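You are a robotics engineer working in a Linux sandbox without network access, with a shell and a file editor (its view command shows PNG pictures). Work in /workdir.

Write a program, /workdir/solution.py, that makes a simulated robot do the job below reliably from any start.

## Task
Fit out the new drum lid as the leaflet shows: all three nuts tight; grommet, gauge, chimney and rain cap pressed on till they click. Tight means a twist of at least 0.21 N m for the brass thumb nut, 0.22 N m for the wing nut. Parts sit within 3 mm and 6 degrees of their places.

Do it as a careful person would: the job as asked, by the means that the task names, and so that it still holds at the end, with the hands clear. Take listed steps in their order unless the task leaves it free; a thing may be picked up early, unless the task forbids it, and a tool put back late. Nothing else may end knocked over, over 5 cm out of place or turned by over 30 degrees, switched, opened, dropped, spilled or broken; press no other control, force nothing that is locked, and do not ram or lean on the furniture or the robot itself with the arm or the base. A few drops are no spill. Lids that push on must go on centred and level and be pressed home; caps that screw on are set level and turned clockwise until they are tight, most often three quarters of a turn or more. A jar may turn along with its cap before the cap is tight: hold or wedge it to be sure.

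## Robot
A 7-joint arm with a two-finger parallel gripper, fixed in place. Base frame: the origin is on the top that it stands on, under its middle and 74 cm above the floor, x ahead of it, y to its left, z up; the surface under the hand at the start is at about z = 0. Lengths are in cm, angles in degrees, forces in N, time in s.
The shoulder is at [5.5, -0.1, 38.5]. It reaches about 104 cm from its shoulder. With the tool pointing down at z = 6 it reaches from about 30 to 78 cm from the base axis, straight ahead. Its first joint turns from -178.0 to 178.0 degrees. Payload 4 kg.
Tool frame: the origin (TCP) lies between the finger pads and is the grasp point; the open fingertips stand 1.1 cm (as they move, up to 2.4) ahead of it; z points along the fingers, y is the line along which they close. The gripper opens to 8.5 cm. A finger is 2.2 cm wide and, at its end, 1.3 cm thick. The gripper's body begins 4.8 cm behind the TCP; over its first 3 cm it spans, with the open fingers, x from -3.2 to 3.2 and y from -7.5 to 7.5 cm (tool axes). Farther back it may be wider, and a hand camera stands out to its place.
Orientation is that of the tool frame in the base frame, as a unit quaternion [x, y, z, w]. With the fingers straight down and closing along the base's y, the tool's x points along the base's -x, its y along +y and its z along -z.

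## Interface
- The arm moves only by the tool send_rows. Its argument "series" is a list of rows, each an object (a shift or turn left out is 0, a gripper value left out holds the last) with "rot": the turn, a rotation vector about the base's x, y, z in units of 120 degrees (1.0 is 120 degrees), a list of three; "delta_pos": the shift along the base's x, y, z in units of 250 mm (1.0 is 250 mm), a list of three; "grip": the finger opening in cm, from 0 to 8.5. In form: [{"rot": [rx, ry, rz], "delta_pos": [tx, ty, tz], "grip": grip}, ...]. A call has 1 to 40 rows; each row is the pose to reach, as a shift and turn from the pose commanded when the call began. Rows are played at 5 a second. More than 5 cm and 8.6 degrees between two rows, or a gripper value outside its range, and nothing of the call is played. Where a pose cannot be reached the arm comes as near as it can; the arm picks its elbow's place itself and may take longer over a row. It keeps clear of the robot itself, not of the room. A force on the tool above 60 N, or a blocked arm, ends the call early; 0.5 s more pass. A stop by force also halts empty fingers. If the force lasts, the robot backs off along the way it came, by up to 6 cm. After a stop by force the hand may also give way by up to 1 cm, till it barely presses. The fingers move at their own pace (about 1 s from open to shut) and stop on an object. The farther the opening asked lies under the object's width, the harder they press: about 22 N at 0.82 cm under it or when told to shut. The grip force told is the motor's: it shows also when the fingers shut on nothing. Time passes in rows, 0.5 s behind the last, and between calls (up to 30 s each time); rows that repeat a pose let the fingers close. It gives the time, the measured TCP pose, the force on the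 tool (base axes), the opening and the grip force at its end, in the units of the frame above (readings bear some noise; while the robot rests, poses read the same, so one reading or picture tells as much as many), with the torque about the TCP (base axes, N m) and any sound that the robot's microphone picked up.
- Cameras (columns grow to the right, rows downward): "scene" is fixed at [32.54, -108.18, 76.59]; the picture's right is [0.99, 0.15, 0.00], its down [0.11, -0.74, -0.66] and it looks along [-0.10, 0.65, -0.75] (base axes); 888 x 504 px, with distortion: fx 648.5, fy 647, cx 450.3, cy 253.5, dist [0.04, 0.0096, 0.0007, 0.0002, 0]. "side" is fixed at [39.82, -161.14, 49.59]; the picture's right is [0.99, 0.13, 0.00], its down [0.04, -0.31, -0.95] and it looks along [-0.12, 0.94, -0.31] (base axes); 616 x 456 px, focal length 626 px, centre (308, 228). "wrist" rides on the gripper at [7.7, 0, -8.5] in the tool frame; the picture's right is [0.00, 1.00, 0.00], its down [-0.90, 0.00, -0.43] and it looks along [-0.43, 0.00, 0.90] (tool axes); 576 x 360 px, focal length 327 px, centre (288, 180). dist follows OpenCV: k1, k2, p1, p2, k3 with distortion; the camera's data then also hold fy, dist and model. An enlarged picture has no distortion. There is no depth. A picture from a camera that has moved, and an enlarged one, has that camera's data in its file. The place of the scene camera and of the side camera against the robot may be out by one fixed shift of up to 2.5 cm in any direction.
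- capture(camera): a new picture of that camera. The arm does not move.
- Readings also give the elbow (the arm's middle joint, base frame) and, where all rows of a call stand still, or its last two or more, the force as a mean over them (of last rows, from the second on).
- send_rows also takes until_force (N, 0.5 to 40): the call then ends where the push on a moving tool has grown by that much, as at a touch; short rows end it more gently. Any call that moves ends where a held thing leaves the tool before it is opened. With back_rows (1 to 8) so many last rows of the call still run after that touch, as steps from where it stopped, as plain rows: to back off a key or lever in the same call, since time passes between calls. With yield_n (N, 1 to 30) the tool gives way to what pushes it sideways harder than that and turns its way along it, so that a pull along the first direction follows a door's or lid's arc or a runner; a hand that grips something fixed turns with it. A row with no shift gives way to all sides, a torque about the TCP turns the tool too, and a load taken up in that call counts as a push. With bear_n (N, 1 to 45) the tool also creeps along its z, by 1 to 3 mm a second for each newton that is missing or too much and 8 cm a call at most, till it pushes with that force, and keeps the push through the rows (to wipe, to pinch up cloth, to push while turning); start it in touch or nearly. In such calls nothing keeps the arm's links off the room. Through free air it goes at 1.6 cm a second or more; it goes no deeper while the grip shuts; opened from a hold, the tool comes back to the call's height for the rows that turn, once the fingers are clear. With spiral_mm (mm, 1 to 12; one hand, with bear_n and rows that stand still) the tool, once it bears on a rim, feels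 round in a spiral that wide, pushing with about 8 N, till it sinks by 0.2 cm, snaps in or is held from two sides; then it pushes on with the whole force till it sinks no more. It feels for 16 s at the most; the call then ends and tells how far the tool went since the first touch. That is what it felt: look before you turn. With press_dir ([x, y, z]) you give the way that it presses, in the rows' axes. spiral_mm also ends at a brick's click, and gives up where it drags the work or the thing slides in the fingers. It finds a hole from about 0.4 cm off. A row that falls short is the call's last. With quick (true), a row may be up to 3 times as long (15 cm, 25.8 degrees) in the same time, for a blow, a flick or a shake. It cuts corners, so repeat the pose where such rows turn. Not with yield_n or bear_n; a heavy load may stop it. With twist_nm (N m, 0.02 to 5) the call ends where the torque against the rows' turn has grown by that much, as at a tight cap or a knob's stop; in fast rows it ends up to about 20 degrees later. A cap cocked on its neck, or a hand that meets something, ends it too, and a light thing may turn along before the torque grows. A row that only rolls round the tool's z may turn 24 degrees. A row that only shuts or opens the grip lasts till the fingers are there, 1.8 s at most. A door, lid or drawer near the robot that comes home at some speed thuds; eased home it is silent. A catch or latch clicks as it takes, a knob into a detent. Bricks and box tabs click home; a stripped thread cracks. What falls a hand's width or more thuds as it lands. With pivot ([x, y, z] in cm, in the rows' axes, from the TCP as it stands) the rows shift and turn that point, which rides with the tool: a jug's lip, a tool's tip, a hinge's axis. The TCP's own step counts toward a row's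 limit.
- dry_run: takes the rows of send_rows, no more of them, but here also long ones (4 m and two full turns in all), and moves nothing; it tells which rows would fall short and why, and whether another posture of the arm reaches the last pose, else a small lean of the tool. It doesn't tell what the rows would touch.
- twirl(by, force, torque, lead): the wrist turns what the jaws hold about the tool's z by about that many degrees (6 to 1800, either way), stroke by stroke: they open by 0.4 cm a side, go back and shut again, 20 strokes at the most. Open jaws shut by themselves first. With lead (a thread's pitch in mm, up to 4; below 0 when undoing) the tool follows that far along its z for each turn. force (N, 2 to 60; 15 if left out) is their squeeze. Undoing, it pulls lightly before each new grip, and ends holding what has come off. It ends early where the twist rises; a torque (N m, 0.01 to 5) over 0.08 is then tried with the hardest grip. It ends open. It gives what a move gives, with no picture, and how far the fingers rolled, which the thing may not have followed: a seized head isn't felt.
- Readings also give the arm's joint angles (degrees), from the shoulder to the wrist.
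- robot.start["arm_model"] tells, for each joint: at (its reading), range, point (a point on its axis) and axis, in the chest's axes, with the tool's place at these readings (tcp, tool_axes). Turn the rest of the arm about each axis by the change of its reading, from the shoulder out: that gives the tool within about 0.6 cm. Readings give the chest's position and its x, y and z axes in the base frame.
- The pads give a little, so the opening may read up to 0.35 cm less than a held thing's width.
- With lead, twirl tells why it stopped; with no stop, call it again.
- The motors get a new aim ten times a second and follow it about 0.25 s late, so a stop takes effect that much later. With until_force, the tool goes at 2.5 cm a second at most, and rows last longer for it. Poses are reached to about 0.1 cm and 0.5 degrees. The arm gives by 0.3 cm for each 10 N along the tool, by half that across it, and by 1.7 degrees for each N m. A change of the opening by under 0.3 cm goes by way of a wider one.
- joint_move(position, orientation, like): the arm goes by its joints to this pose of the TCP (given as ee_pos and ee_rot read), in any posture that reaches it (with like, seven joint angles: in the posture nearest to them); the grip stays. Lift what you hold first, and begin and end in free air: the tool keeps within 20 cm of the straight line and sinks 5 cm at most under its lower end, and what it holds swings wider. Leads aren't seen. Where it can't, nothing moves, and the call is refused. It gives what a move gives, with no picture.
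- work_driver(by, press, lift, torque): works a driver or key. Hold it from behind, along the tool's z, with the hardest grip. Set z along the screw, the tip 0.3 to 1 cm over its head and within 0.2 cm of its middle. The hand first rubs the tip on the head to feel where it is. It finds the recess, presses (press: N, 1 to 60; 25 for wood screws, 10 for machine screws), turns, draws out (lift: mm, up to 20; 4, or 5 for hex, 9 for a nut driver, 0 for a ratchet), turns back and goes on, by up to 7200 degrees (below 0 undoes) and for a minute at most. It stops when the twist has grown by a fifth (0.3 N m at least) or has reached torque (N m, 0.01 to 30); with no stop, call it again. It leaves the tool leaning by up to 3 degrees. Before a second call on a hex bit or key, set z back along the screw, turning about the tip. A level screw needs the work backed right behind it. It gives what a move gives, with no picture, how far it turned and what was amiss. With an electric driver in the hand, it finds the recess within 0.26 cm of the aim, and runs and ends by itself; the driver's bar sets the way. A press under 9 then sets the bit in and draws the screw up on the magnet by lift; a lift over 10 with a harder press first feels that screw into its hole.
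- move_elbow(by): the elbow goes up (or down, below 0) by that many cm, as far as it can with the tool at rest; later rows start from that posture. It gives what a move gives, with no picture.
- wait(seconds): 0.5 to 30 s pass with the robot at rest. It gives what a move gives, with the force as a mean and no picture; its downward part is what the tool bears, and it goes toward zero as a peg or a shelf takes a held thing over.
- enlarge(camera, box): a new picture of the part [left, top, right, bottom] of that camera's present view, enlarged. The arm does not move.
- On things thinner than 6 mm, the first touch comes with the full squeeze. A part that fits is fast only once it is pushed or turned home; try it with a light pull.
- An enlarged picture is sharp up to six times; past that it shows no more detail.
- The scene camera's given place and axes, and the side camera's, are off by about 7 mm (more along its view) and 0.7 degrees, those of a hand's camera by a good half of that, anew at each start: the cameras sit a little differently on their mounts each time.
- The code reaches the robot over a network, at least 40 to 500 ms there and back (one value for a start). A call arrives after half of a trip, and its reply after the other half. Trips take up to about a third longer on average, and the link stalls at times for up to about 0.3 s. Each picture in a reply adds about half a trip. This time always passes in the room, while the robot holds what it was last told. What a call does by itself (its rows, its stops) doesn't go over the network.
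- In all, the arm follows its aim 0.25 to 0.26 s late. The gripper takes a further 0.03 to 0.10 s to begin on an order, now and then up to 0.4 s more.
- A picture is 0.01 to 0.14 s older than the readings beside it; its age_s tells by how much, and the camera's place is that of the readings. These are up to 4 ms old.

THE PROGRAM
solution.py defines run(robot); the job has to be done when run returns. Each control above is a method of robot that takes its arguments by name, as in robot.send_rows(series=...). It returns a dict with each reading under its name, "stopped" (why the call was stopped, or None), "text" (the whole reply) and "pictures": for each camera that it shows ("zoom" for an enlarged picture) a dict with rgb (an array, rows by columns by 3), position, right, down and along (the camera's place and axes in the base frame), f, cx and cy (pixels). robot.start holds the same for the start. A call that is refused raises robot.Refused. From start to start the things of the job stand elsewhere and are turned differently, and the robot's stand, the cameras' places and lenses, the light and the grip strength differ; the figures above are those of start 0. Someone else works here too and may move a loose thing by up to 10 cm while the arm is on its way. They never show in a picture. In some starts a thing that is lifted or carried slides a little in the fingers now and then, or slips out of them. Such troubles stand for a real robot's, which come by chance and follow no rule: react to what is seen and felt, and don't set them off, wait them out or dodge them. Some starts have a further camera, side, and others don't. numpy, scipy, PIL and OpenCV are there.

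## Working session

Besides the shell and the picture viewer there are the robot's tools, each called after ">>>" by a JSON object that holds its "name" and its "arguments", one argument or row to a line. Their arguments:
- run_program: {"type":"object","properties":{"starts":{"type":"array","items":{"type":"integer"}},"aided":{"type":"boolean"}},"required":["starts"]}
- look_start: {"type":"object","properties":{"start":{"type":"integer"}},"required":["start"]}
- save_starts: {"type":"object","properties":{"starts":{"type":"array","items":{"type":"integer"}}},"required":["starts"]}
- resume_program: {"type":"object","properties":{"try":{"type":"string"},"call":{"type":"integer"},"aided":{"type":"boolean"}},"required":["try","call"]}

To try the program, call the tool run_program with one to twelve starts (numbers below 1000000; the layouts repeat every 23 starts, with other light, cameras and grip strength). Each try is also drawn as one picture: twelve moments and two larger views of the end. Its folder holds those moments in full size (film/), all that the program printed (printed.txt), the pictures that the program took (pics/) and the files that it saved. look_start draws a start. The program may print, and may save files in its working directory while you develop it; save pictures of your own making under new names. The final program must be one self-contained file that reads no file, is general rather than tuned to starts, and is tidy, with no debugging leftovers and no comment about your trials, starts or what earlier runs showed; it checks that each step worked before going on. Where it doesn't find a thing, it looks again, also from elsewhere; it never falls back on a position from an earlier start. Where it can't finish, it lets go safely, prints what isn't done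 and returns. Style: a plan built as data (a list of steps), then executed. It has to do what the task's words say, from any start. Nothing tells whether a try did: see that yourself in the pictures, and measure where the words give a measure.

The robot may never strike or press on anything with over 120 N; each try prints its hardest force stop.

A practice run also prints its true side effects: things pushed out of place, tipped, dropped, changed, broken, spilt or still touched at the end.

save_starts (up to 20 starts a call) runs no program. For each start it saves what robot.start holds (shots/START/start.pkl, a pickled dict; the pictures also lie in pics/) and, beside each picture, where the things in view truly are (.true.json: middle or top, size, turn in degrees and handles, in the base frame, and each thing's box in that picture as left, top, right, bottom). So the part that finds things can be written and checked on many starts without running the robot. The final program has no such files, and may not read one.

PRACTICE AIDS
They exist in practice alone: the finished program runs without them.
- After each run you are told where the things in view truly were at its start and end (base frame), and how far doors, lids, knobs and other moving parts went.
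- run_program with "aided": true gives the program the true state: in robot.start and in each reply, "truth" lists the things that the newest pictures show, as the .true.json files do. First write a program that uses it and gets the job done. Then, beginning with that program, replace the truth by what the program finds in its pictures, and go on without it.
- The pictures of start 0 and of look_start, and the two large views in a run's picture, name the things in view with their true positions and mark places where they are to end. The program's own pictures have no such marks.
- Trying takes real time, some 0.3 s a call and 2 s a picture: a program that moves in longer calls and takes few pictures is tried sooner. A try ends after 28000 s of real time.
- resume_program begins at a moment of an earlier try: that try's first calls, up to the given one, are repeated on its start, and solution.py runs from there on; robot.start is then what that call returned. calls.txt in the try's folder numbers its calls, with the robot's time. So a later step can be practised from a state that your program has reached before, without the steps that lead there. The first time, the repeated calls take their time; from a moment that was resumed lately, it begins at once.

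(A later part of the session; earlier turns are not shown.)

```bash
cd /workdir/dev; cat p3_vision.py
```

```text
# ------------------------------------------------------------------ vision

# The share of a thing's outline that a picture has to bear out.
CONVINCING = 0.45
# Hue range (degrees), saturation range and brightness range, the last against the picture's median.
COLOURS = {
    "black": ((-180, 180), (0.0, 0.35), (0.0, 0.9)),
    "steel": ((-180, 180), (0.0, 0.25), (0.0, 9.0)),
    "print": ((-180, 180), (0.0, 0.3), (0.7, 9.0)),
    "wood": ((15, 45), (0.25, 0.7), (0.7, 9.0)),
    "brown": ((-10, 24), (0.2, 0.8), (0.3, 1.5)),
    "brass": ((36, 70), (0.12, 1.0), (0.4, 9.0)),
    "copper": ((12, 34), (0.6, 1.0), (0.5, 9.0)),
    "blue": ((-170, -120), (0.35, 1.0), (0.2, 9.0)),
    "red": ((-15, 14), (0.5, 1.0), (0.4, 9.0)),
}


def sample(image, pixels):
    return cv2.remap(image, pixels.astype(np.float32), None, cv2.INTER_LINEAR)


class Camera:
    """What is learnt about a camera: how it sits on its mount, and its colour cast."""

    def __init__(self):
        self.mount, self.cast = np.zeros(6), np.ones(3, np.float32)


class View:
    """One picture, with the hand's pose and opening if the fingers may show in it."""

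    def __init__(self, picture, camera, hand=None):
        self.camera, self.hand, self.image = camera, hand, np.asarray(picture["rgb"], np.float32)
        axes = np.array([picture["right"], picture["down"], picture["along"]], float).T
        self.nominal = Pose(picture["position"], Rotation.from_matrix(axes).as_matrix())
        self.focal = np.array([picture["f"], picture.get("fy", picture["f"])], float)
        self.centre = np.array([picture["cx"], picture["cy"]], float) - 0.5
        self.barrel = np.array(picture.get("dist", [0, 0]), float)[:2]
        self.brightness = float(np.median(self.image.max(axis=2)))

    @property
    def pose(self):
        return self.nominal @ Pose(self.camera.mount[:3], turn(self.camera.mount[3:]))

    def project(self, points):
        local = self.pose.local(points)
        flat = local[..., :2] / np.maximum(local[..., 2:], 0.1)
        square = np.minimum((flat ** 2).sum(axis=-1, keepdims=True), 1.0)
        return flat * (1 + self.barrel[0] * square + self.barrel[1] * square ** 2) * self.focal + self.centre

    def pixel_size(self, points):
        return np.maximum(self.pose.local(points)[..., 2], 0.1) / self.focal[0]

    def shows(self, points):
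        """Which points lie within the picture and clear of the fingers."""
        pixels = self.project(points)
        seen = ((pixels > 3) & (pixels < np.array(self.image.shape[1::-1]) - 4)).all(axis=-1)
        if self.hand:
            tool, opening = self.hand
            eye, local = tool.local(self.pose.place), tool.local(points)
            for x in (-1.2, 0.0, 1.2):
                share = (eye[0] - x) / np.maximum(eye[0] - local[..., 0], 1e-6)
                _, y, z = np.moveaxis(eye + share[..., None] * (local - eye), -1, 0)
                seen &= (share > 1) | (z > fingertip(opening) + 0.1) | (abs(y) < opening / 2 - 0.05)
        return seen

    def normals(self, points, directions):
        along = unit(self.project(points + 0.01 * directions) - self.project(points))
        return np.stack([-along[:, 1], along[:, 0]], axis=1)

    def coloured(self, rgb, colour):
        """Which of the picture's values have the named colour."""
        hue, saturation, value = np.moveaxis(cv2.cvtColor(rgb / self.camera.cast, cv2.COLOR_RGB2HSV), -1, 0)
        levels = zip((wrap(hue), saturation, value / self.brightness), COLOURS[colour])
        return np.all([(low <= level) & (level <= high) for level, (low, high) in levels], axis=0)

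    def colouring(self, body):
        """The share of the body's area that has its colour."""
        specks = body.pose(body.shape.specks)
        seen = self.shows(specks)
        tinted = self.coloured(sample(self.image, self.project(specks)[None]), body.shape.colour)[0]
        return float((tinted & seen).sum() / max(1, seen.sum()))

    def match(self, body, window, others):
        """For each visible edge point: the point, its normal, the edge found near it and that edge's strength."""
        points, directions = body.outline(self.pose.place, others)
        seen = self.shows(points)
        points, directions = points[seen], directions[seen]
        pixels, normals = self.project(points), self.normals(points, directions)
        if len(points) == 0:
            return points, normals, pixels, np.zeros(0)
        step = np.maximum(window / self.pixel_size(points), 2.0)[:, None] / 8
        across = pixels[:, None] + (step * np.arange(-14, 15))[..., None] * normals[:, None]
        along = (np.maximum(step, 0.7) * normals[:, ::-1] * [1, -1])[:, None]
        strip = np.mean([sample(self.image, across + k * along) for k in (-2, -1, 0, 1, 2)], axis=0)
        blur = max(1.2, 0.6 / float(np.median(step)))
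        slope = ndimage.gaussian_filter1d(strip, blur, axis=1, order=1)
        contrast = length(slope) * blur * 1.45 / (strip.mean(axis=(1, 2))[:, None] + 30)
        before, here, after = contrast[:, 5:-7], contrast[:, 6:-6], contrast[:, 7:-5]
        strength = np.where((here >= before) & (here > after), here ** 2 / (here ** 2 + 0.05 ** 2), 0.0)
        best = (strength * np.exp(-(np.arange(-8, 9) / 8) ** 2)).argmax(axis=1)
        before, here, after, strength = (a[np.arange(len(best)), best] for a in (before, here, after, strength))
        offset = best - 8 + np.clip((before - after) / (2 * (before - 2 * here + after) - 1e-9), -1, 1)
        return points, normals, pixels + offset[:, None] * step * normals, strength


class Patch:
    """A square of a view, laid level: per cell an edge's doubled direction and whether a colour is present."""

    def __init__(self, view, colour, centre, half, grain):
        self.eye, self.z = view.pose.place, centre[2]
        self.grain, self.corner = max(grain, 0.8 * float(view.pixel_size(centre))), centre[:2] - half
        x, y = np.meshgrid(*(low + np.arange(0, 2 * half, self.grain) for low in self.corner))
        points = np.dstack([x, y, np.full_like(x, self.z)])
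        image = sample(cv2.GaussianBlur(view.image, (0, 0), 0.5 * self.grain / view.pixel_size(centre)),
                       view.project(points))
        dx, dy = (cv2.Sobel(np.log(image + 30), -1, *order) / 8 for order in ((1, 0), (0, 1)))
        xx, yy, xy = ((a * b).mean(axis=2) for a, b in ((dx, dx), (dy, dy), (dx, dy)))
        edges = np.dstack([xx - yy, 2 * xy]) / (xx + yy + 0.035 ** 2)[..., None]
        present = view.coloured(image, colour)
        if colour == "print":
            present = 3.0 * present * ndimage.gaussian_filter(length(edges), 3)
        maps = np.dstack([edges, present]) * view.shows(points)[..., None]
        self.maps = cv2.GaussianBlur(maps.astype(np.float32), (0, 0), 0.8)

    def cells(self, points):
        share = (self.eye[2] - self.z) / np.maximum(self.eye[2] - points[..., 2:], 1.0)
        return (self.eye[:2] + (points - self.eye)[..., :2] * share - self.corner) / self.grain

    def blank(self, body):
        """Wipe out the cells in which a known body shows."""
        hull = cv2.convexHull(np.round(self.cells(body.skin())).astype(np.int32))
        cv2.fillConvexPoly(self.maps, hull, (0, 0, 0))
        cv2.polylines(self.maps, [hull], True, (0, 0, 0), 3)

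    def stencil(self, body):
        """The cells in which the body should show, and what each of their channels counts."""
        points, directions = body.outline(self.eye)
        u, v = unit(self.cells(points + 0.01 * directions) - self.cells(points)).T
        specks = body.pose(body.shape.specks)
        weights = np.vstack([np.stack([v * v - u * u, -2 * u * v, 0 * u], axis=1) / (len(points) + 20),
                             np.tile([0, 0, 0.3 / len(specks)], (len(specks), 1))])
        return self.cells(np.vstack([points, specks])), weights

    def score(self, body):
        cells, weights = self.stencil(body)
        return float((sample(self.maps, cells[None])[0] * weights).sum())

    def slide(self, body, reach):
        """Slide the body level by up to reach cm. Gives the best score and the body there."""
        cells, weights = self.stencil(body)
        cells = np.round(cells).astype(int)
        stride = self.grain * (self.eye[2] - body.middle[2]) / (self.eye[2] - self.z)
        margin, low, size = int(np.ceil(reach / stride)), cells.min(axis=0), np.ptp(cells, axis=0) + 1
        template = np.zeros((size[1], size[0], 3), np.float32)
        np.add.at(template, tuple((cells - low).T[::-1]), weights)
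        window = cv2.warpAffine(self.maps, np.float32([[1, 0, margin - low[0]], [0, 1, margin - low[1]]]),
                                tuple(int(n) for n in size + 2 * margin), flags=cv2.INTER_NEAREST)
        _, score, _, spot = cv2.minMaxLoc(cv2.matchTemplate(window, template, cv2.TM_CCORR))
        return score, body.at(body.pose.shifted(at_height((np.array(spot) - margin) * stride, 0)))


def refine(views, body, leeway, others=(), frame=np.eye(3), windows=(0.3, 0.2, 0.12, 0.08, 0.06), mount_leeway=None):
    """Fit the body's pose to the edges in the views. Gives the share of its outline that is borne out, and the body.

    leeway tells how far it may shift along and turn about the frame's axes. With mount_leeway
    the camera's seat on its mount is fitted as well.
    """
    camera, pivot = views[0].camera, body.middle
    mount = camera.mount.copy()
    spread = np.array([*leeway, *(mount_leeway or [0] * 6)], float)
    free = np.flatnonzero(spread)

    def placed(state):
        change = np.zeros(12)
        change[free] = state * spread[free]
        camera.mount = mount + change[6:]
        return body.pose.turned(frame @ change[3:6], pivot).shifted(frame @ change[:3])

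    def misses(state):
        motion = placed(state) @ matched.inverse()
        return np.concatenate([((view.project(motion(points)) - found) * normals).sum(axis=1)
                               for view, (points, normals, found, _) in zip(views, matches)])

    state = np.zeros(len(free))
    for window in windows:
        matched = placed(state)
        matches = [view.match(body.at(matched), window, others) for view in views]
        strength = np.concatenate([match[3] for match in matches])
        if len(strength) < 12:
            return 0.0, body
        size = np.concatenate([view.pixel_size(match[0]) for view, match in zip(views, matches)])
        noise = np.hypot(0.3, 0.015 / size)
        for _ in range(3):
            miss = misses(state)
            slopes = np.stack([misses(state + 1e-4 * e) - miss for e in np.eye(len(state))], axis=1) * 1e4
            tolerance = np.maximum(noise, window / 4 / size)
            weight = strength / (1 + (miss / tolerance) ** 2) / noise ** 2 * min(1.0, 40 * len(views) / len(miss))
            state = state - np.linalg.solve((slopes.T * weight) @ slopes + np.eye(len(state)),
                                            slopes.T @ (weight * miss) + state)
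    quality = np.mean(strength * np.exp(-0.5 * (misses(state) / (1.5 * noise)) ** 2))
    return float(quality), body.at(placed(state))


def resting(shape, axes, support):
    """The shape turned to the axes, with its middle over the support point and its lowest point level with it."""
    lowest = (shape.skin @ axes[2]).min()
    return Body(shape, Pose(support - at_height(axes @ shape.middle, lowest), axes))


def upright_postures(shape):
    step, period = np.clip(60 / shape.size, 5, 20), {DISC: 90, GAUGE: 0}.get(shape, shape.period)
    return [spin(angle) for angle in np.arange(0, period or 1, step)]


def any_postures(shape):
    """The ways a part may stand or, after a fall, lie."""
    upright = upright_postures(shape)
    if shape is BAR:
        return [axes @ pitch(slope) @ turn([roll, 0, 0])
                for axes in upright for slope in (-14, 0, 14) for roll in (0, 90)]
    twists = {WING_NUT: (0, 60, 90, 120), DISC: (0, 22, 45, 68)}.get(shape, (0,))
    tilts = (20, 40, 65, 90) if shape.reversible else (20, 40, 65, 90, 112, 135, 160, 180)
    return upright + [spin(heading) @ pitch(tilt) @ spin(twist) for tilt in tilts for twist in twists
                      for heading in np.linspace(0, 360, 1 + int(20 * np.sin(np.radians(tilt))), endpoint=False)]


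def scan(view, shape, postures, centre, radius, grain, ground=None, known=()):
    """The likeliest places and postures of the shape resting within the radius of the centre, best first."""
    patch = Patch(view, shape.colour, centre + UP * min(shape.high[2], 5.0), radius + shape.size, grain)
    for body in known:
        if body.shape not in (LID, BOARD):
            patch.blank(body)
    height = view.pose.place[2] - centre[2]
    count = int(np.ceil(radius / max(2.0, 3 * grain * height / shape.high[2], 0.25 * shape.size)))
    offsets = (2 * np.arange(count) + 1 - count) * radius / count
    anchors = np.array([centre + [x, y, 0] for x in offsets for y in offsets])
    if ground:
        anchors[:, 2] = ground.height(anchors)
    finds = [patch.slide(resting(shape, axes, anchor), radius / count + grain)
             for anchor in anchors if view.shows(anchor) or count < 3 for axes in postures]
    return [body for _, body in ranked([patch.slide(body, 4 * grain) for _, body in ranked(finds)[:60]])]


def ranked(finds):
    return sorted(finds, key=lambda find: -find[0])


def alike(a, b):
    """Whether two poses of a shape are nearly the same."""
    return (length(a.middle - b.middle) < 0.3 * a.shape.size
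            and angle_between(a.pose.axes[:, 2], b.pose.axes[:, 2]) < 15
            and (a.shape not in (BAR, WING_NUT) or abs(a.pose.axes[:, 0] @ b.pose.axes[:, 0]) > 0.96))


def credit(views, body, others):
    """How much a fit counts: less for a body that would be largely hidden or is of the wrong colour."""
    shown = max(view.shows(body.outline(view.pose.place, others)[0]).sum() / len(body.outline(view.pose.place)[0])
                for view in views)
    tinted = max(view.colouring(body) for view in views)
    return min(1.0, shown / 0.75) ** 2 * min(1.0, 0.3 + 3 * tinted)


def polish(views, body, others, window):
    """Fit a body whose pose is roughly known. One that is about level is taken as level unless that fits worse."""
    windows, twist = np.geomspace(window, 0.06, 6), 10 if body.shape.period else 0
    fits = [refine(views, body, [0.6, 0.6, 0.6, 10, 10, twist], others, body.pose.axes, windows)]
    start = min(body, fits[0][1], key=lambda body: body.pose.tilt)
    if start.pose.tilt < 25:
        level = start.at(start.pose.levelled(start.middle))
        quality, level = refine(views, level, [0.6, 0.6, 0.6, 0, 0, twist], others, windows=windows)
        fits.append((1.1 * quality, level))
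    return ranked([(quality * credit(views, fit, others), fit) for quality, fit in fits])[0]


def pin_down(views, guesses, ground, others, grain, keep):
    """Settle the height of the guesses, which stem from the first view, fit the best few to both views and rank them."""
    eye, raised, tried = views[0].pose.place, [], []
    for guess in guesses:
        if len(tried) == 5 * keep or any(alike(guess, earlier) for earlier in tried):
            continue
        tried.append(guess)
        first, second = (Patch(view, guess.shape.colour, guess.middle, guess.shape.size + 3, grain) for view in views)
        ray, floor = (eye - guess.middle) / (eye - guess.middle)[2], guess.lowest[2]
        along = [guess.at(guess.pose.shifted(ray * rise)) for rise in np.arange(-floor, max(6.0 - floor, 2.0), 0.3)]
        score, body = ranked([(second.score(body) - 0.005 * length(body.middle - guess.middle), body)
                              for body in [guess, *along] if body is guess or not ground.buries(body)])[0]
        raised.append((score + first.score(body), body))
    return ranked([polish(views, body, others, 4 * grain) for _, body in ranked(raised)[:keep]])


def seek(views, shape, postures, centre, radius, ground, others, keep, hunches=()):
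    """Scan one view and, if nothing convincing turns up there, the other. Gives the fitted finds, best first."""
    finds = []
    for pair in (views, views[::-1]):
        guesses = scan(pair[0], shape, postures, centre, radius, 0.1, ground, others)
        finds = ranked(finds + pin_down(pair, [*hunches, *guesses], ground, others, 0.1, keep))
        if finds[0][0] > CONVINCING:
            break
    return finds


def orient(views, body):
    """Turn a round body about its axis till its marks agree best with the views."""
    patches = [Patch(view, body.shape.colour, body.middle, body.shape.size, 0.04) for view in views]
    twins = [body.at(body.pose.spun(angle)) for angle in range(0, 360, 3)]
    return max(twins, key=lambda twin: sum(patch.score(twin) for patch in patches))


def place_tab(views, disc):
    """Tell by its tab how the disc is turned; if no tab shows, it lies upside down."""
    faces = [disc.pose, disc.pose.flipped(0.3)]
    poses = [face.spun(angle) for face in faces if face.tilt < 110 for angle in (0, 90, 180, 270)]
    quality, tab = ranked([refine(views, Body(TAB, pose), [0.02] * 3 + [0] * 3, [disc.at(pose)], windows=(0.1, 0.06))
                           for pose in poses])[0]
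    return disc.at(tab.pose if quality > 0.14 else max(faces, key=lambda face: face.tilt))


def recognise(views, guess, others):
    """Polish a guess and, for a round thing with marks, find out how it is turned."""
    quality, body = polish(views, guess, others, 0.4)
    if quality > 0.3 and body.shape in (DISC, GAUGE, WING_NUT):
        body = place_tab(views, body) if body.shape is DISC else orient(views, body)
        again, body = polish(views, body, others, 0.15)
        quality = max(quality, again)
    return quality, body
```

```bash
cd /workdir/dev; cat p4_arm.py
```

```text
# ------------------------------------------------------------------ the arm

WIDE_OPEN = 8.5
NO_LOAD = np.zeros((0, 3))


def cuboids(boxes, step):
    """Points on the faces of boxes, given by their x, y and z ranges, and of their mirror images across y = 0."""
    faces = []
    for box in boxes:
        ticks = [np.linspace(low, high, int((high - low) / step) + 2) for low, high in box]
        for k in range(3):
            faces.append(np.stack(np.meshgrid(*ticks[:k], box[k], *ticks[k + 1:]), axis=-1).reshape(-1, 3))
    return np.vstack([*faces, np.vstack(faces) * [1, -1, 1]])


@lru_cache
def hand_model(opening):
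    """Points on the fingers, and on the linkage, palm, camera and wrist, in the tool frame."""
    tip, inner = fingertip(opening), opening / 2
    fingers = cuboids([((-1.1, 1.1), (inner, inner + 1.3), (tip - 2.0, tip)),
                       ((-1.1, 1.1), (inner, inner + 2.2), (tip - 4.5, tip - 2.0))], 0.4)
    bulk = cuboids([((-2.0, 2.0), (0, max(inner + 3.5, 6.0)), (-4.8, tip - 4.5)),
                    ((-3.2, 3.2), (0, 7.5), (-7.8, -4.8)),
                    ((-4.7, 9.5), (0, 4.7), (-12.0, -7.3)),
                    ((-4.7, 4.7), (0, 4.7), (-24.0, -12.0))], 1.5)
    return fingers, bulk


class Relief:
    """How high things stand over each spot of the table, with their outlines grown by a little, more or much."""
    CELL, COUNT = 0.2, 700

    def __init__(self, bodies):
        self.corner = bodies[0].pose.place[:2] - self.CELL * self.COUNT / 2
        heights = np.zeros((self.COUNT, self.COUNT), np.float32)
        for body in bodies:
            skin = body.skin()
            np.maximum.at(heights, self.cells(skin), skin[:, 2].astype(np.float32))
        self.maps = [cv2.dilate(heights, cv2.getStructuringElement(cv2.MORPH_ELLIPSE, (n, n))) for n in (3, 11, 27)]

    def cells(self, points):
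        return tuple(np.clip((points[..., :2] - self.corner) / self.CELL, 0, self.COUNT - 1).astype(int).T)

    def height(self, points, growth=0):
        return self.maps[growth][self.cells(points)]

    def gap(self, points, growth=0):
        return float((points[:, 2] - self.height(points, growth)).min())

    def buries(self, body):
        specks = body.pose(body.shape.specks)
        return np.mean(specks[:, 2] < self.height(specks) - 0.3) > 0.15

    def clearance(self, tool, opening):
        """How much lower the hand could go without touching."""
        fingers, bulk = hand_model(opening)
        return min(self.gap(tool(fingers)), self.gap(tool(bulk), 1) - 0.4)

    def headroom(self, tool, opening, load=NO_LOAD):
        """How far the hand has to rise before it may travel."""
        return max(0.0, 2.0 - self.gap(tool(np.vstack([*hand_model(opening), load])), 2))


class Arm:
    """Moves, forces and pictures. pose is the tool's pose as measured, aim the one last commanded."""

    def __init__(self, robot):
        self.robot, self.state, self.sounds = robot, dict(robot.start), []
        self.holding, self.load = False, NO_LOAD
        model, chest = robot.start["arm_model"], robot.start["chest position"]
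        _, self.shoulder, _, elbow, _, wrist, _ = np.add(model["point"], chest)
        self.links = length(np.diff([self.shoulder, elbow, wrist, np.add(model["tcp"], chest)], axis=0))
        self.camera = Camera()
        self.sight = View(robot.start["pictures"]["wrist"], self.camera)
        self.eye, self.aim = self.pose.inverse() @ self.sight.nominal, self.pose

    @property
    def pose(self):
        return Pose(self.state["ee_pos"], Rotation.from_quat(self.state["ee_rot"]).as_matrix())

    @property
    def opening(self):
        return float(np.clip(round(self.state["grip_width"], 1), 0.0, WIDE_OPEN))

    @property
    def clicked(self):
        """Whether a joint was heard to snap shut, and not to pop open since."""
        return [sound for sound in self.sounds if sound in ("snap", "pop")][-1:] == ["snap"]

    def azimuth(self, point):
        return bearing(point - self.shoulder)

    def posture(self, tool):
        """With the elbow up: the wrist's distance from the shoulder, and its twist, bend and roll."""
        upper, fore, hand = self.links
        wrist = tool.place - hand * tool.axes[:, 2] - self.shoulder
        span, side = length(wrist), unit(np.cross(UP, wrist))
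        along = np.clip((upper ** 2 + span ** 2 - fore ** 2) / (2 * span), -upper, upper)
        forearm = unit(wrist) * (span - along) - np.cross(unit(wrist), side) * np.sqrt(upper ** 2 - along ** 2)
        hinge = unit(np.cross(forearm, tool.axes[:, 2]))
        roll = bearing([-hinge @ tool.axes[:, 1], hinge @ tool.axes[:, 0]])
        return span, angle_between(hinge, side), angle_between(forearm, tool.axes[:, 2]), roll

    def strain(self, tool):
        """How awkward a pose is for the arm; infinite if it is out of reach."""
        span, twist, bend, roll = self.posture(tool)
        if not 26.3 < span < 71.5 or twist > 110 or not 4 < bend < 110 or abs(roll) > 150:
            return np.inf
        excess = [(29 - span) / 2, (span - 69.5) / 2, (twist - 70) / 30, (18 - bend) / 10, (bend - 95) / 10, (abs(roll) - 90) / 40]
        return float(np.maximum(excess, 0).sum())

    def act(self, control, **arguments):
        """Use a control. Gives the reason why it stopped, if it did."""
        try:
            reply = getattr(self.robot, control)(**arguments)
        except self.robot.Refused as refusal:
            raise Trouble(f"a move was refused: {refusal}") from refusal
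        self.state.update(reply)
        self.sounds += str(reply.get("heard", "")).replace(",", " ").split()
        self.aim, stopped = self.pose, reply["stopped"] or ""
        if self.holding and ("left the tool" in stopped or self.opening < 0.5):
            self.holding, self.load = False, NO_LOAD
            raise Trouble("the part slipped out of the fingers")
        if any("out of reach" in key for key in reply):
            raise Trouble("a pose was out of reach")
        return stopped

    def follow(self, poses, grip=None, **limit):
        """Go through the poses. Tells whether the limit on force or twist ended the move."""
        for first in range(0, len(poses), 40):
            batch = poses[first:first + 40]
            rows = [{"delta_pos": ((pose.place - self.aim.place) / 25).tolist(),
                     "rot": (rotvec_of(pose.axes @ self.aim.axes.T) / 120).tolist(),
                     **({} if grip is None else {"grip": float(grip)})} for pose in batch]
            stopped = self.act("send_rows", series=rows, **limit)
            if stopped and not limit:
                raise Trouble(f"the arm was stopped: {stopped}")
            if stopped:
                return True
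            self.aim = batch[-1].blended(self.pose, 0.25)
        return False

    def move(self, goal, step=3.0, grip=None):
        self.follow([*self.aim.towards(goal, step), goal], grip)

    def settle(self, goal):
        """Move to a near pose and correct what is left over."""
        for _ in range(4):
            self.move(goal, 1.0)
            if length((self.pose.place - goal.place)[:2]) < 0.06:
                return

    def feel(self, goal, step, force):
        """Move straight to the goal or to a touch. Tells whether it was a touch."""
        way = unit(goal.place - self.aim.place)
        touched = self.follow([*self.aim.towards(goal, step), goal], until_force=force)
        if touched:
            self.aim = goal.shifted(way * ((self.pose.place - goal.place) @ way))
        return touched

    def twist(self, angle, step, torque=None):
        """Roll the hand clockwise about its own axis. Tells whether the twist rose by the torque."""
        start, count = self.aim, int(np.ceil(abs(angle) / step))
        poses = [start.spun(angle * k / count) for k in range(1, count + 1)]
        stopped = self.follow(poses, **({"twist_nm": torque} if torque else {}))
        if stopped:
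            self.aim = Pose(start.place, self.pose.axes)
        return stopped

    def force(self):
        self.follow([self.aim] * 3)
        return np.array(self.state["mean force"])

    @property
    def torque(self):
        """The torque with which the hand twists clockwise."""
        return -float(self.pose.axes[:, 2] @ self.state["wrist_torque"])

    def grip(self, opening):
        self.holding, self.load = False, NO_LOAD
        self.follow([self.aim] * 2, grip=min(opening, WIDE_OPEN))

    def route(self, start, goal):
        """Poses from start to goal along which the wrist stays within its range of roll."""
        ends = []
        for pose, roll in ((start, self.state["joint angles"][6]), (goal, self.posture(goal)[3])):
            lean = swing(-UP, pose.axes[:, 2])
            yaw = bearing(turn(-lean) @ pose.axes[:, 0]) - self.azimuth(pose.place)
            ends.append([*pose.place, *lean, roll + wrap(yaw - roll)])
        change = np.diff(ends, axis=0)[0]
        count = int(max(length(change[:3]) / 2.9, (length(change[3:6]) + abs(change[6]) + length(change[:2])) / 7)) + 2
        return [Pose(state[:3], turn(state[3:6]) @ tool_axes(state[6] + self.azimuth(state[:3])))
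                for state in np.linspace(*ends, count)]

    def travel(self, goal, relief, grip=None):
        """Rise, cross over everything that is in the way and come down to the goal."""
        poses, openings = self.route(self.aim, goal), {self.opening, self.opening if grip is None else grip}
        heights = np.array([pose.place[2] + max(relief.headroom(pose, opening, self.load) for opening in openings)
                            for pose in poses])
        heights = np.minimum(np.maximum.accumulate(heights), np.maximum.accumulate(heights[::-1])[::-1])
        index = np.arange(len(poses))
        heights = (heights - 2.5 * abs(index - index[:, None])).max(axis=1)
        way = [Pose(at_height(pose.place, z), pose.axes) for pose, z in zip(poses, heights)]
        if heights[0] > self.aim.place[2] + 0.3:
            self.follow(self.aim.towards(way[0], 3.0))
        way = [self.aim, *way[1:], way[-1], goal]
        self.follow([*(pose for a, b in zip(way, way[1:]) for pose in a.towards(b, 4.0)), goal], grip)

    def picture(self, point=None, half=0.0):
        """The hand camera's view, or an enlarged view that reaches half cm each way from the point."""
        if point is None:
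            picture = self.robot.capture(camera="wrist")["pictures"]["wrist"]
        else:
            self.sight.nominal = self.pose @ self.eye
            size = np.array(self.sight.image.shape[1::-1], float)
            span = size * np.clip(2 * half / self.sight.pixel_size(point) / size[1], 1 / 6, 1.0)
            corner = np.clip(self.sight.project(point) - span / 2, 0, size - span)
            box = [int(v) for v in (*corner, *(corner + span))]
            picture = self.robot.enlarge(camera="wrist", box=box)["pictures"]["zoom"]
        return View(picture, self.camera, (self.pose, self.opening))
```

```bash
cd /workdir/dev; cat p5_job.py
```

```text
# ------------------------------------------------------------------ the workbench

# Radius of the post or block in which a part is kept on the board, and how far that reaches above the part's foot.
HOLDERS = {DISC: (1.2, 0.0), WASHER: (0.55, 0.0), GROMMET: (2.4, 0.8), GAUGE: (2.4, 4.2)}
# Where in the picture a point is to show, as the tangents of its angles to the right and downwards.
CENTRED, CLOSE_UP, OVERVIEW = [(0, 0)], [(-0.2, 0), (0.2, 0)], [(-0.14, -0.12), (0.14, -0.12)]
PLAINEST_FIRST = [RAIN_CAP, BAR, DISC, GAUGE, GROMMET, THUMB_NUT, WASHER, CHIMNEY, WING_NUT, SPACER]


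class Bench:
    """What is known of the things on the table, and the ways to look at them."""

    def __init__(self, arm):
        self.arm, self.lid, self.board = arm, None, None
        self.leaflet, self.holders, self.loose = [], [], []

    def bodies(self, but=None):
        return [self.lid, *(part for part in self.loose if part is not but and part.pose)]

    def scenery(self, but=None):
        return [*self.bodies(but), self.board, *self.leaflet]

    def relief(self, but=None):
        return Relief(self.scenery(but) + self.holders)

    def ground(self):
        return Relief([Body(LID_BLANK, self.lid.pose), self.board])

    def fit(self, part, seat):
        """From now on the part belongs to the lid."""
        self.loose.remove(part)
        part.pose = Pose(seat, spin(part.pose.yaw - self.lid.pose.yaw))
        self.lid.fitted.append(part)

    def unfit(self):
        """The part fitted last is loose again."""
        part = self.lid.fitted.pop()
        part.pose = self.lid.pose @ part.pose
        self.loose.append(part)

    def stances(self, point, distance, relief, spots, heading):
        """The handiest tool poses from which the camera sees the point at these spots of its picture."""
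        options = []
        for yaw in range(-60, 61, 20):
            for lean in range(-25, 46, 5):
                axes = tool_axes(self.arm.azimuth(point) + heading + yaw, lean)
                poses = [Pose(point - axes @ self.arm.eye(np.array([*spot, 1]) * distance), axes) for spot in spots]
                cost = abs(yaw) / 40 + abs(lean - 12) / 30 + max(self.arm.strain(pose) for pose in poses)
                options.append((cost, poses))
        for cost, poses in sorted(options, key=lambda option: option[0]):
            if cost < np.inf and not any(relief.headroom(pose, WIDE_OPEN, self.arm.load) for pose in poses):
                return poses
        if distance < 50:
            return self.stances(point, distance + 5, relief, spots, heading)
        raise Trouble("there is no room to look from")

    def look(self, point, distance, spots, half=None, heading=0.0):
        """A view of the point for each of the spots, enlarged if half is given."""
        relief, views = self.relief(), []
        poses = self.stances(point, distance, relief, spots, heading)
        for pose in sorted(poses, key=lambda pose: length(pose.place - self.arm.pose.place)):
            self.arm.travel(pose, relief, None if self.arm.holding else WIDE_OPEN)
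            views.append(self.arm.picture(point, half) if half else self.arm.picture())
        return views

    def survey(self, shapes):
        """Get the lay of the table from the scene camera, then measure it with the hand camera."""
        scene = View(self.arm.robot.start["pictures"]["scene"], Camera())
        for _ in range(3):
            self.lid = scan(scene, LID_BLANK, [np.eye(3)], at_height(self.arm.pose.place, 0), 60, 0.5)[0]
            hint = self.lid.pose.place
            self.board = scan(scene, BOARD, upright_postures(BOARD), hint, 45, 0.5)[0]
            leaflet = scan(scene, LEAFLET, upright_postures(LEAFLET)[::2], hint, 45, 0.7)[0]
            self.leaflet = [leaflet]
            if self.find_lid():
                break
            scene = View(self.arm.robot.capture(camera="scene")["pictures"]["scene"], Camera())
        else:
            raise Impasse("the lid was not found")
        self.calibrate()
        offset = self.lid.pose.place - hint
        self.leaflet = [leaflet.at(leaflet.pose.shifted(offset) @ Pose([0, y, 0])) for y in (-2.0, 0.0)]
        self.board.pose = self.board.pose.shifted(offset)
        self.take_stock(shapes)

    def find_lid(self):
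        """Look for the lid from well above where it is thought to be. Tells whether it was found."""
        centre = at_height(self.lid.pose.place, 0)
        view, = self.look(centre + UP * LID_TOP, 33, CENTRED)
        lid = Body(LID)
        lid.fitted = self.lid.fitted
        patch = Patch(view, LID.colour, centre + UP * LID_TOP, 32, 0.2)
        score, lid = ranked([patch.slide(lid.at(Pose(centre, spin(yaw))), 13) for yaw in range(0, 360, 3)])[0]
        if score > 0.4:
            self.lid = refine([view], lid, [1, 1, 0, 0, 0, 3], windows=(1.0, 0.6, 0.3, 0.2))[1]
        return score > 0.4

    def calibrate(self):
        """Learn the hand camera's seat and colour cast from views of the lid."""
        top = self.lid.pose(UP * LID_TOP)
        views = [self.look(top, distance, CENTRED, heading=heading)[0]
                 for heading, distance in ((0, 33), (-70, 33), (0, 21), (70, 33))]
        self.lid = refine(views, self.lid, [1, 1, 0.03, 0, 0, 3], mount_leeway=[0.5] * 6,
                          windows=(1.0, 0.7, 0.5, 0.3, 0.2, 0.12, 0.1))[1]
        paint = views[0].project(self.lid.pose(ring(11.5, LID_TOP)[:, :3]))
        grey = np.median(sample(views[0].image, paint[None])[0], axis=0)
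        self.arm.camera.cast = (grey / grey.mean()).astype(np.float32)

    def take_stock(self, shapes):
        """Find the board and the parts on it. A part that is not made out is left to be sought later."""
        views = self.look(self.board.middle, 43, OVERVIEW)
        board = scan(views[0], BOARD, upright_postures(BOARD), self.board.pose.place, 8, 0.3)[0]
        self.board = refine(views, board, [1, 1, 0, 0, 0, 3], windows=(1.0, 0.6, 0.3, 0.15))[1]
        for shape in sorted(shapes, key=PLAINEST_FIRST.index):
            quality, part = seek(views, shape, upright_postures(shape), self.board.pose(UP * 1.5), 20,
                                 self.ground(), self.bodies(), 2)[0]
            self.loose.append(part if quality > 0.35 else Body(shape))
            if quality > 0.35 and shape in HOLDERS and part.pose.place[2] > 0.8:
                radius, height = HOLDERS[shape]
                holder = Shape("wood", [tube(0, radius, 0, part.pose.place[2] + height - 0.2)])
                self.holders.append(Body(holder, Pose(at_height(part.middle, 0))))

    def follow_lid(self, views, others=()):
        """Bring the lid's pose up to date. Tells whether the views bear it out."""
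        quality, lid = refine(views, self.lid, [0.4, 0.4, 0, 0, 0, 2], others, windows=(0.6, 0.4, 0.25, 0.15, 0.1, 0.07))
        if quality > 0.35:
            self.lid = lid
        return quality > 0.35

    def inspect(self, part, guess):
        """Take a close look at a guess. If the part is there, note its pose and give the views."""
        shape, others, ground = part.shape, self.bodies(but=part), self.ground()
        views = self.look(guess.middle, max(22.0, 1.8 * shape.size), CLOSE_UP, 0.6 * shape.size + 1.5)
        quality, found = recognise(views, guess, others)
        if quality < CONVINCING + 0.1:
            foot = at_height(guess.middle, guess.lowest[2])
            grain = max(0.06, 0.015 * shape.size)
            guesses = scan(views[0], shape, any_postures(shape), foot, 2.0, grain, known=others)
            rival = pin_down(views, guesses, ground, others, grain, 6)[0][1]
            quality, found = ranked([(quality, found), recognise(views, rival, others)])[0]
        if quality < CONVINCING or any(length(found.middle - other.middle) < 1.0 for other in others[1:]):
            return None
        sunk = -ground.gap(found.lowest[None])
        part.pose = found.pose.raised(sunk if 0 < sunk < 0.35 else 0.0)
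        return views

    def locate(self, part, hunch):
        """Measure where the part is; if it is not where it was, seek it in ever wider circles. Gives close views."""
        last = part.middle if part.pose else self.board.middle
        if part.pose and part.lowest[2] < self.relief(but=part).height(last, 1) + 1.5:
            views = self.inspect(part, part)
            if views:
                return views
        part.pose, ground = None, self.ground()
        middle = (self.lid.middle + self.board.middle) / 2
        outskirts = [at_height(place, 0) for place in around(28, range(0, 360, 60), middle)]
        places = sorted([self.lid.middle, middle, self.board.middle], key=lambda place: length(place - last))
        for place, distance, radius in [(last, 34, 14), *((place, 40, 17) for place in places + outskirts)]:
            centre = at_height(place, ground.height(place))
            try:
                overview = self.look(centre, distance, OVERVIEW)
            except Trouble:
                continue
            finds = seek(overview, part.shape, any_postures(part.shape), centre, radius,
                         ground, self.scenery(), 6, [part.at(hunch)])
            for quality, guess in finds[:2]:
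                views = quality > 0.3 and self.inspect(part, guess)
                if views:
                    return views
        raise Impasse("the part was not found")


# ------------------------------------------------------------------ grasps

@dataclass(frozen=True)
class Grip:
    """Where the pads take a part: its width there, the height on its axis, and how far the tips may go past that."""
    width: float
    height: float
    depth: float
    headings: tuple = ()


GRIPS = {
    SPACER: [Grip(1.8, 1.4, 0.3)],
    BAR: [Grip(2.6, 0.8, 0.6, (0, 180))],
    THUMB_NUT: [Grip(2.85, 0.95, 0.6)],
    DISC: [Grip(7.4, 0.15, 0.35)],
    WASHER: [Grip(2.2, 0.2, 0.35)],
    WING_NUT: [Grip(1.45, 0.8, 0.6, (0, 180)), Grip(3.8, 1.45, 0.7, (90, 270))],
    GROMMET: [Grip(2.6, 1.4, 0.4)],
    GAUGE: [Grip(4.6, 5.5, 0.7)],
    CHIMNEY: [Grip(4.4, 5.0, 1.2)],
    RAIN_CAP: [Grip(5.6, 2.3, 1.5)],
}
LEANS = [0, *(sign * lean for lean in (4, 8, 12, 16, 20, 25, *range(30, 180, 8)) for sign in (-1, 1))]
GAPE = 1.4


@dataclass
class Grasp:
    """A way to take a part that lies at a pose: hand is the tool's pose in the part's frame."""
    pose: Pose
    grip: Grip
    hand: Pose
    heading: float
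    lean: float
    cost: float

    @property
    def opening(self):
        return min(self.grip.width + GAPE, WIDE_OPEN)


def slant(tool):
    return angle_between(tool.axes[:, 2], -UP)


class Planner:
    """Chooses how to take a part so that it can also be put where it is wanted."""

    def __init__(self, bench, part, tried):
        self.arm, self.board, self.part, self.tried = bench.arm, bench.board, part, tried
        self.relief, self.emptied = bench.relief(), bench.relief(but=part)

    def dislike(self, tool):
        """The arm's strain, and more for each earlier attempt that had the fingers in the same places."""
        return self.arm.strain(tool) + 3 * sum(
            length(tool.place - other.place) < 2.5 and abs(tool.axes[:, 1] @ other.axes[:, 1]) > 0.9 for other in self.tried)

    def grasps(self):
        """All grasps that come from above and are within reach, handiest first."""
        shape, poses, found = self.part.shape, [self.part.pose], []
        if shape.reversible:
            poses.append(self.part.pose.flipped(shape.high[2]))
        for pose in poses:
            level = bearing(pose.axes[2]) if pose.tilt > 2 else 0.0
            for grip in GRIPS[shape]:
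                for heading in grip.headings or level + np.arange(0, 360, 15):
                    for lean in LEANS:
                        axes = tool_axes(heading, lean)
                        _, slope, down = pose.axes[2] @ axes
                        for share in (1.0, 0.7, 0.4, 0.15) if down < -0.46 and abs(slope) < 0.45 else ():
                            hand = Pose(UP * grip.height + axes[:, 2] * (grip.depth * share - fingertip(grip.width)), axes)
                            cost = slant(pose @ hand) / 15 + 3 * (1 - share) + 5 * abs(slope) + GRIPS[shape].index(grip)
                            found.append(Grasp(pose, grip, hand, heading, lean, cost + self.dislike(pose @ hand)))
        return sorted((grasp for grasp in found if grasp.cost < np.inf), key=lambda grasp: grasp.cost)

    def effort(self, grasp, pose, relief, slack=0.0):
        """What it costs to have the hand on the part at this pose and to rise from there; infinite if it cannot be."""
        tool = pose @ grasp.hand
        strain = self.arm.strain(tool)
        if strain == np.inf or min(relief.clearance(tool, grasp.opening),
                                   self.emptied.clearance(tool, grasp.grip.width)) < -slack:
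            return np.inf
        rise = self.emptied.headroom(tool, grasp.opening, grasp.hand.local(self.part.shape.specks))
        return max(strain, self.arm.strain(tool.raised(rise + 1.0)))

    def best(self, targets, slack):
        """The cheapest pair of a grasp and one of the (extra cost, pose) targets offered for it, or None."""
        best, least = None, np.inf
        for grasp in self.grasps():
            if grasp.cost >= least:
                break
            start = grasp.cost + self.effort(grasp, grasp.pose, self.relief, 0.05) / 2
            for extra, pose in targets(grasp) if start < least else ():
                cost = start + extra + slant(pose @ grasp.hand) / 15 + length(rotvec_of(pose.axes @ grasp.pose.axes.T)) / 120
                if cost < least:
                    cost += self.effort(grasp, pose, self.emptied, slack)
                if cost < least:
                    best, least = (grasp, pose), cost
        return best

    def direct(self, goal, turns, slack):
        """Straight to the goal, turned about its axis by one of the (extra cost, angle) turns."""
        targets = [(extra, goal.spun(angle)) for extra, angle in turns]
        return self.best(lambda grasp: targets if abs(grasp.lean) < 62 else (), slack)

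    def layover(self):
        """To a free spot on the board, more upright than the part is now or else lying across the arm's way."""
        shape, free = self.part.shape, []
        for spot in self.board.pose([(x, y, 1.0) for x in range(-10, 11, 4) for y in range(-12, 13, 4)]):
            surround = spot + np.vstack([ring(share * (shape.size / 2 + 1), 0)[:, :3] for share in (0.3, 0.65, 1.0)])
            if self.emptied.gap(surround) > -0.1:
                free.append(spot)
        tilts = {GROMMET: [90], GAUGE: [90], DISC: [0, 35, 68]}.get(shape, [0, 40, 90])

        def targets(grasp):
            for tilt in (tilt for tilt in tilts if abs(abs(grasp.lean) - tilt) < 62):
                for spot in free:
                    for side in (-90, 90):
                        axes = spin(self.arm.azimuth(spot) + side) @ pitch(np.copysign(tilt, grasp.lean)) @ spin(-grasp.heading)
                        yield tilt / 10, resting(shape, axes, spot).pose
        return self.best(targets, 0.3)
```

```bash
cd /workdir/dev; cat p6_plan.py
```

```text
# ------------------------------------------------------------------ the work

@dataclass(frozen=True)
class Step:
    """One step of the leaflet. Heights are those of the part's foot in the lid's frame."""
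    name: str
    shape: Shape
    spot: tuple
    mouth: float             # where the part first meets its stud or hole
    seat: float              # where it ends
    fastening: str = ""      # "screw", "press" (while held), "push" (after letting go) or none
    period: int = 0          # if given, the part is lined up with the lid to a multiple of this angle
    stacked: bool = False    # it goes onto the pressed-in part of the step before

    @property
    def entered(self):
        """A part that is less than this far above its seat has found the way in."""
        return 0.75 * (self.mouth - self.seat)


PLAN = [
    Step("first spacer", SPACER, LONG_STUDS[0], 9.9, 4.5),
    Step("second spacer", SPACER, LONG_STUDS[1], 9.9, 4.5),
    Step("handle bar", BAR, (0.0, 0.0), 9.9, 6.9, period=180),
    Step("first thumb nut", THUMB_NUT, LONG_STUDS[0], 9.9, 8.5, "screw"),
    Step("second thumb nut", THUMB_NUT, LONG_STUDS[1], 9.9, 8.5, "screw"),
    Step("damper disc", DISC, SHORT_STUD, 6.9, 4.5, period=360),
    Step("washer", WASHER, SHORT_STUD, 6.9, 4.8),
    Step("wing nut", WING_NUT, SHORT_STUD, 6.9, 5.2, "screw"),
    Step("grommet", GROMMET, GAUGE_HOLE, 4.5, 3.7, "press"),
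    Step("gauge", GAUGE, GAUGE_HOLE, 5.7, 1.5, "press", stacked=True),
    Step("chimney", CHIMNEY, COLLAR, 5.93, 4.5, "press"),
    Step("rain cap", RAIN_CAP, COLLAR, 11.5, 10.3, "push", stacked=True),
]
TIGHT = 0.3
# How far above its seat the fingertips take a nut to turn it.
TURNING_HEIGHT = {THUMB_NUT: 0.45, WING_NUT: 0.78}
# Sideways offsets at which the way in is felt for, one after the other.
PROBES = [(0, 0), (0, 0), *around(0.13, [0, 180, 90, 270]), *around(0.25, range(30, 390, 60))]


class Fitter:
    """Carries out the steps of the plan."""

    def __init__(self, robot):
        self.arm = Arm(robot)
        self.bench = Bench(self.arm)
        self.held, self.picks = None, []

    def goal(self, step):
        return self.bench.lid.pose @ Pose([*step.spot, step.seat])

    def height_left(self, part, step):
        """How far the part is above its seat; infinite unless it sits squarely over it."""
        offset = self.goal(step).inverse() @ part.pose
        if part.shape.reversible and offset.tilt > 90:
            offset = offset.flipped(part.shape.high[2])
        square = offset.tilt < 5 and (not step.period or abs(wrap(offset.yaw, step.period)) < 3)
        return abs(offset.place[2]) if square and length(offset.place[:2]) < 0.5 else np.inf

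    def carry_out(self, step):
        """Look at the part and do what it needs next, till it is seen on its seat and is fast.

        Gives False if the part under it came loose instead, so that the step before has to be done again.
        """
        arm, bench, fast = self.arm, self.bench, False
        part = min((part for part in bench.loose if part.shape is step.shape),
                   key=lambda part: length(part.middle - bench.lid.middle) if part.pose else np.inf)
        arm.sounds, self.picks = [], []
        for _ in range(14):
            try:
                views = bench.locate(part, self.goal(step))
                left = self.height_left(part, step)
                if step.stacked and "pop" in arm.sounds:
                    if "snap" in arm.sounds:
                        raise Impasse(f"the part under the {step.name} came loose")
                    if length((part.middle - self.goal(step).place)[:2]) > part.shape.size:
                        bench.unfit()
                        return False
                    self.lay_over(part, views)
                elif left < 0.3 and (fast or not step.fastening):
                    bench.fit(part, [*step.spot, step.seat])
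                    return True
                elif left < step.entered and step.fastening == "screw":
                    fast = self.tighten(part, step)
                elif left < step.entered and step.fastening == "push":
                    fast = self.push(part)
                else:
                    fast = self.transfer(part, step, views)
            except Trouble as trouble:
                print(f"{step.name}: {trouble}; trying again")
                self.back_off()
        raise Impasse(f"too many attempts at the {step.name} failed")

    def transfer(self, part, step, views):
        """Take the part to its place, or lay it down for a better grasp. Tells whether it clicked home."""
        planner = Planner(self.bench, part, self.picks)
        turns = [(6.0 if angle and part.shape is GAUGE else 0.0, angle) for angle in range(0, 360, step.period or 15)]
        choice = planner.direct(self.goal(step), turns, 0.05 if step.fastening == "press" else 0.35)
        if not choice:
            self.lay_over(part, views)
            return False
        grasp, target = choice
        self.pick(part, grasp, views, planner)
        self.insert(step, self.goal(step).inverse() @ target, planner.emptied)
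        fast = step.fastening == "press" and self.press()
        self.let_go()
        if step.fastening == "push":
            part.pose = target.raised(0.2)
        return fast or self.arm.clicked

    def lay_over(self, part, views):
        """Put the part down on a free spot of the board, as upright as can be."""
        planner = Planner(self.bench, part, self.picks)
        choice = planner.layover()
        if not choice:
            raise Impasse("a part lies where the hand cannot take it")
        grasp, target = choice
        self.pick(part, grasp, views, planner)
        self.set_down(target @ grasp.hand)

    def pick(self, part, grasp, views, planner):
        """Check once more from just above that the part is there, take it and draw it clear."""
        arm, part.pose = self.arm, grasp.pose
        tool = part.pose @ grasp.hand
        self.picks.append(tool)
        arm.travel(tool.raised(planner.relief.headroom(tool, grasp.opening)), planner.relief, grasp.opening)
        near, others = arm.picture(part.middle, 0.6 * part.shape.size + 1.0), self.bench.bodies(but=part)
        if refine([near], part, [0.1, 0.1, 0.1, 0, 0, 0], others)[0] < 0.25:
            raise Trouble("the part is no longer where it was")
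        leeway = [0.2, 0.2, 0.2, 0, 0, 2 if part.shape.period else 0]
        part.pose = refine([*views, near], part, leeway, others, part.pose.axes, (0.2, 0.12, 0.08, 0.06))[1].pose
        tool = part.pose @ grasp.hand
        arm.move(Pose(at_height(tool.place, arm.aim.place[2]), tool.axes))
        if arm.feel(tool.raised(0.5), 0.5, 5.0) or arm.feel(tool, 0.12, 2.5):
            if arm.pose.place[2] > tool.place[2] + 0.45:
                raise Trouble("the fingers met something on the way down")
            arm.move(arm.aim.raised(0.03 + fingertip(grasp.grip.width) - fingertip(grasp.opening)))
        self.picks[-1] = arm.pose
        arm.grip(0.0)
        if abs(arm.opening - grasp.grip.width) > 0.45:
            arm.grip(grasp.opening)
            raise Trouble("the fingers missed the part")
        held = grasp.hand.inverse().shifted(tool.local(self.picks[-1].place) * [-1, 0, -1])
        self.held, arm.holding, arm.load = (part, held), True, held(part.shape.specks)
        if arm.feel(arm.aim.raised(planner.emptied.headroom(arm.aim, grasp.opening, arm.load)), 0.5, 8.0):
            self.let_go()
            raise Trouble("the part is stuck")

    def check_hold(self, view):
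        """Measure how the part sits between the pads: as expected, unless another pose fits clearly better."""
        part, held = self.held
        tool, others = self.arm.pose, [self.bench.lid]
        expected = part.at(tool @ held)
        quality, body = refine([view], expected, [0.05, 0.03, 0.05, 0.3, 0.7, 0.3], others, tool.axes,
                               (0.15, 0.1, 0.06))
        shifted = [expected.pose.turned(tool.axes[:, 1] * angle, tool(UP * 1.5)).shifted(-UP * drop)
                   for angle in (0, -8, 8, -18, 18) for drop in (0.0, 0.35, 0.7, 1.1)]
        rival, other = ranked([refine([view], part.at(pose), [0.3, 0.05, 0.3, 0.5, 6, 0.5], others, tool.axes)
                               for pose in shifted])[0]
        if rival > 1.25 * quality:
            body = other
        self.held = part, tool.inverse() @ body.pose
        return body

    def insert(self, step, target, relief):
        """Line the part up over its place, feel for the way in and lower it."""
        arm, bench, rise = self.arm, self.bench, step.mouth - step.seat
        for probe in PROBES:
            part, held = self.held
            hover = (self.goal(step) @ target).raised(rise + 2.5) @ held.inverse()
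            if length(arm.aim.place - hover.place) > 4.0:
                arm.travel(hover, relief)
            else:
                arm.move(hover, 1.0)
            near = arm.picture((arm.pose @ held)(UP * (part.shape.high[2] - 2.5) / 2), 0.5 * part.shape.size + 2.0)
            if not bench.follow_lid([arm.picture(), near], [self.check_hold(near)]):
                if not bench.find_lid():
                    raise Trouble("the lid is no longer where it was")
                relief = bench.relief(but=part)
                continue
            seated = (self.goal(step) @ target @ self.held[1].inverse()).shifted(at_height(probe, 0))
            arm.settle(seated.raised(rise + 0.35))
            if step.fastening == "push":
                # The chimney gives at a slight push from the side, so the cap is only started on it.
                arm.feel(seated.raised(rise - 0.15), 0.1, 1.2)
                return
            if self.sink(seated, rise) < step.entered:
                return
        raise Trouble("the part would not go on")

    def sink(self, seated, rise):
        """Lower the hand, giving way to sideways forces, till it gets no farther. Gives the height left."""
        arm, seat, level = self.arm, seated.place[2], np.inf
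        for depth, pace in ((rise - 0.8, 0.1), (0.5, 0.3), (-0.3, 0.1)):
            while arm.aim.place[2] > seat + depth + 0.1 and not arm.clicked:
                if not arm.feel(Pose(at_height(seated.place, seat + depth), seated.axes), pace, 4.0) or arm.clicked:
                    break
                if arm.pose.place[2] > level - 0.08:
                    return arm.pose.place[2] - seat
                level, pace = arm.pose.place[2], 0.1
                seated = Pose(arm.pose.place + 0.02 * arm.force(), seated.axes)
        return arm.pose.place[2] - seat

    def press(self):
        """Press the held part home, no harder than it takes. Tells whether it clicked or stands a light pull."""
        arm = self.arm
        for force in (8.0, 14.0, 22.0):
            if not arm.clicked:
                arm.feel(arm.aim.raised(-2.0), 0.1, force)
        return arm.clicked or arm.feel(arm.aim.raised(0.6), 0.1, 4.0)

    def push(self, part):
        """Push a part home with the closed fingertips on the middle of its top. Tells whether it clicked."""
        arm, relief, top = self.arm, self.bench.relief(), part.pose(UP * part.shape.high[2])
        postures = [tool_axes(arm.azimuth(top) + yaw, lean) for yaw in range(-90, 91, 30) for lean in range(-16, 17, 4)]
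        tool = min((Pose(top - axes[:, 2] * fingertip(0.0), axes) for axes in postures),
                   key=lambda pose: arm.strain(pose) + slant(pose) / 8)
        arm.travel(tool.raised(relief.headroom(tool, 0.0)), relief, 0.0)
        arm.settle(tool.raised(0.6))
        for force in (1.5, 1.5, 3.0, 6.0):
            if not arm.clicked:
                arm.feel(tool.raised(-0.8), 0.08, force)
        arm.move(arm.aim.raised(2.0), 1.0)
        return arm.clicked

    def let_go(self):
        """Open the fingers just enough and draw them off upwards."""
        (part, held), self.held = self.held, None
        part.pose = self.arm.pose @ held
        self.arm.grip(self.arm.opening + GAPE)
        self.arm.move(self.arm.aim.raised(2.0), 1.0)

    def set_down(self, tool):
        """Put the held part down with the hand at about this pose."""
        relief = self.bench.relief(but=self.held[0])
        self.arm.travel(tool.raised(relief.headroom(tool, self.arm.opening, self.arm.load)), relief)
        if not self.arm.feel(tool.raised(0.5), 0.4, 4.0):
            self.arm.feel(tool.raised(-1.0), 0.1, 2.5)
        self.let_go()

    def back_off(self):
        """After trouble, put a part that is still held back where it came from, or else straight down."""
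        arm = self.arm
        with suppress(Trouble):
            if arm.holding:
                self.set_down(self.picks[-1])
        with suppress(Trouble):
            if arm.holding:
                arm.feel(Pose(at_height(arm.aim.place, 0), arm.aim.axes), 0.3, 3.0)
        with suppress(Trouble):
            if self.held:
                self.let_go()

    def tighten(self, nut, step):
        """Turn a nut down its stud in half turns. Tells whether it got tight."""
        arm, width, opening = self.arm, GRIPS[nut.shape][0].width, 2 * nut.shape.high[0] + 1.1
        place = at_height(nut.pose.place, self.goal(step).place[2] + TURNING_HEIGHT[nut.shape] + fingertip(width))
        end = arm.azimuth(place) - 100
        sweep = 20 + (nut.pose.yaw - end - 20) % 180 if nut.shape.period else 180
        arm.travel(Pose(place + UP * 3.5, tool_axes(end + sweep)), self.bench.relief(), opening)
        if arm.feel(Pose(place, arm.aim.axes), 0.3, 4.0):
            raise Trouble("the fingers met something on the way down")
        for _ in range(24):
            arm.grip(0.0)
            if abs(arm.opening - width) > 0.6:
                arm.grip(opening)
                raise Trouble("the fingers missed the nut")
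            arm.move(arm.aim.raised(-0.1))
            tight = arm.twist(sweep, 20.0, 0.12) and self.draw_up()
            arm.grip(opening)
            if tight:
                nut.pose = Pose(at_height(place, self.goal(step).place[2]), spin(bearing(arm.pose.axes[:, 0])))
                return True
            past = wrap(bearing(arm.aim.axes[:, 0]) - end - 90) + 90
            sweep = 20 + (past - 20) % 180
            if sweep > past + 90:
                arm.twist(-180.0, 22.0)
            arm.settle(Pose(place, tool_axes(end + sweep)))
        return False

    def draw_up(self):
        """Turn on little by little till the twist reads tight. Tells whether it did."""
        for _ in range(24):
            self.arm.twist(2.0, 2.0)
            if self.arm.torque >= TIGHT:
                return True
        return False


def run(robot):
    fitter, done, setbacks = Fitter(robot), 0, 0
    try:
        fitter.bench.survey([step.shape for step in PLAN])
        while done < len(PLAN):
            if fitter.carry_out(PLAN[done]):
                done += 1
            else:
                done, setbacks = done - 1, setbacks + 1
                print(f"{PLAN[done].name}: came loose; fitting it again")
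            if setbacks > 3:
                raise Impasse("a part keeps coming loose")
    except (Trouble, Impasse) as reason:
        print(f"Stopped: {reason}. Not done: {', '.join(step.name for step in PLAN[done:])}.")
    with suppress(Trouble):
        fitter.arm.move(fitter.arm.aim.raised(6.0))
```

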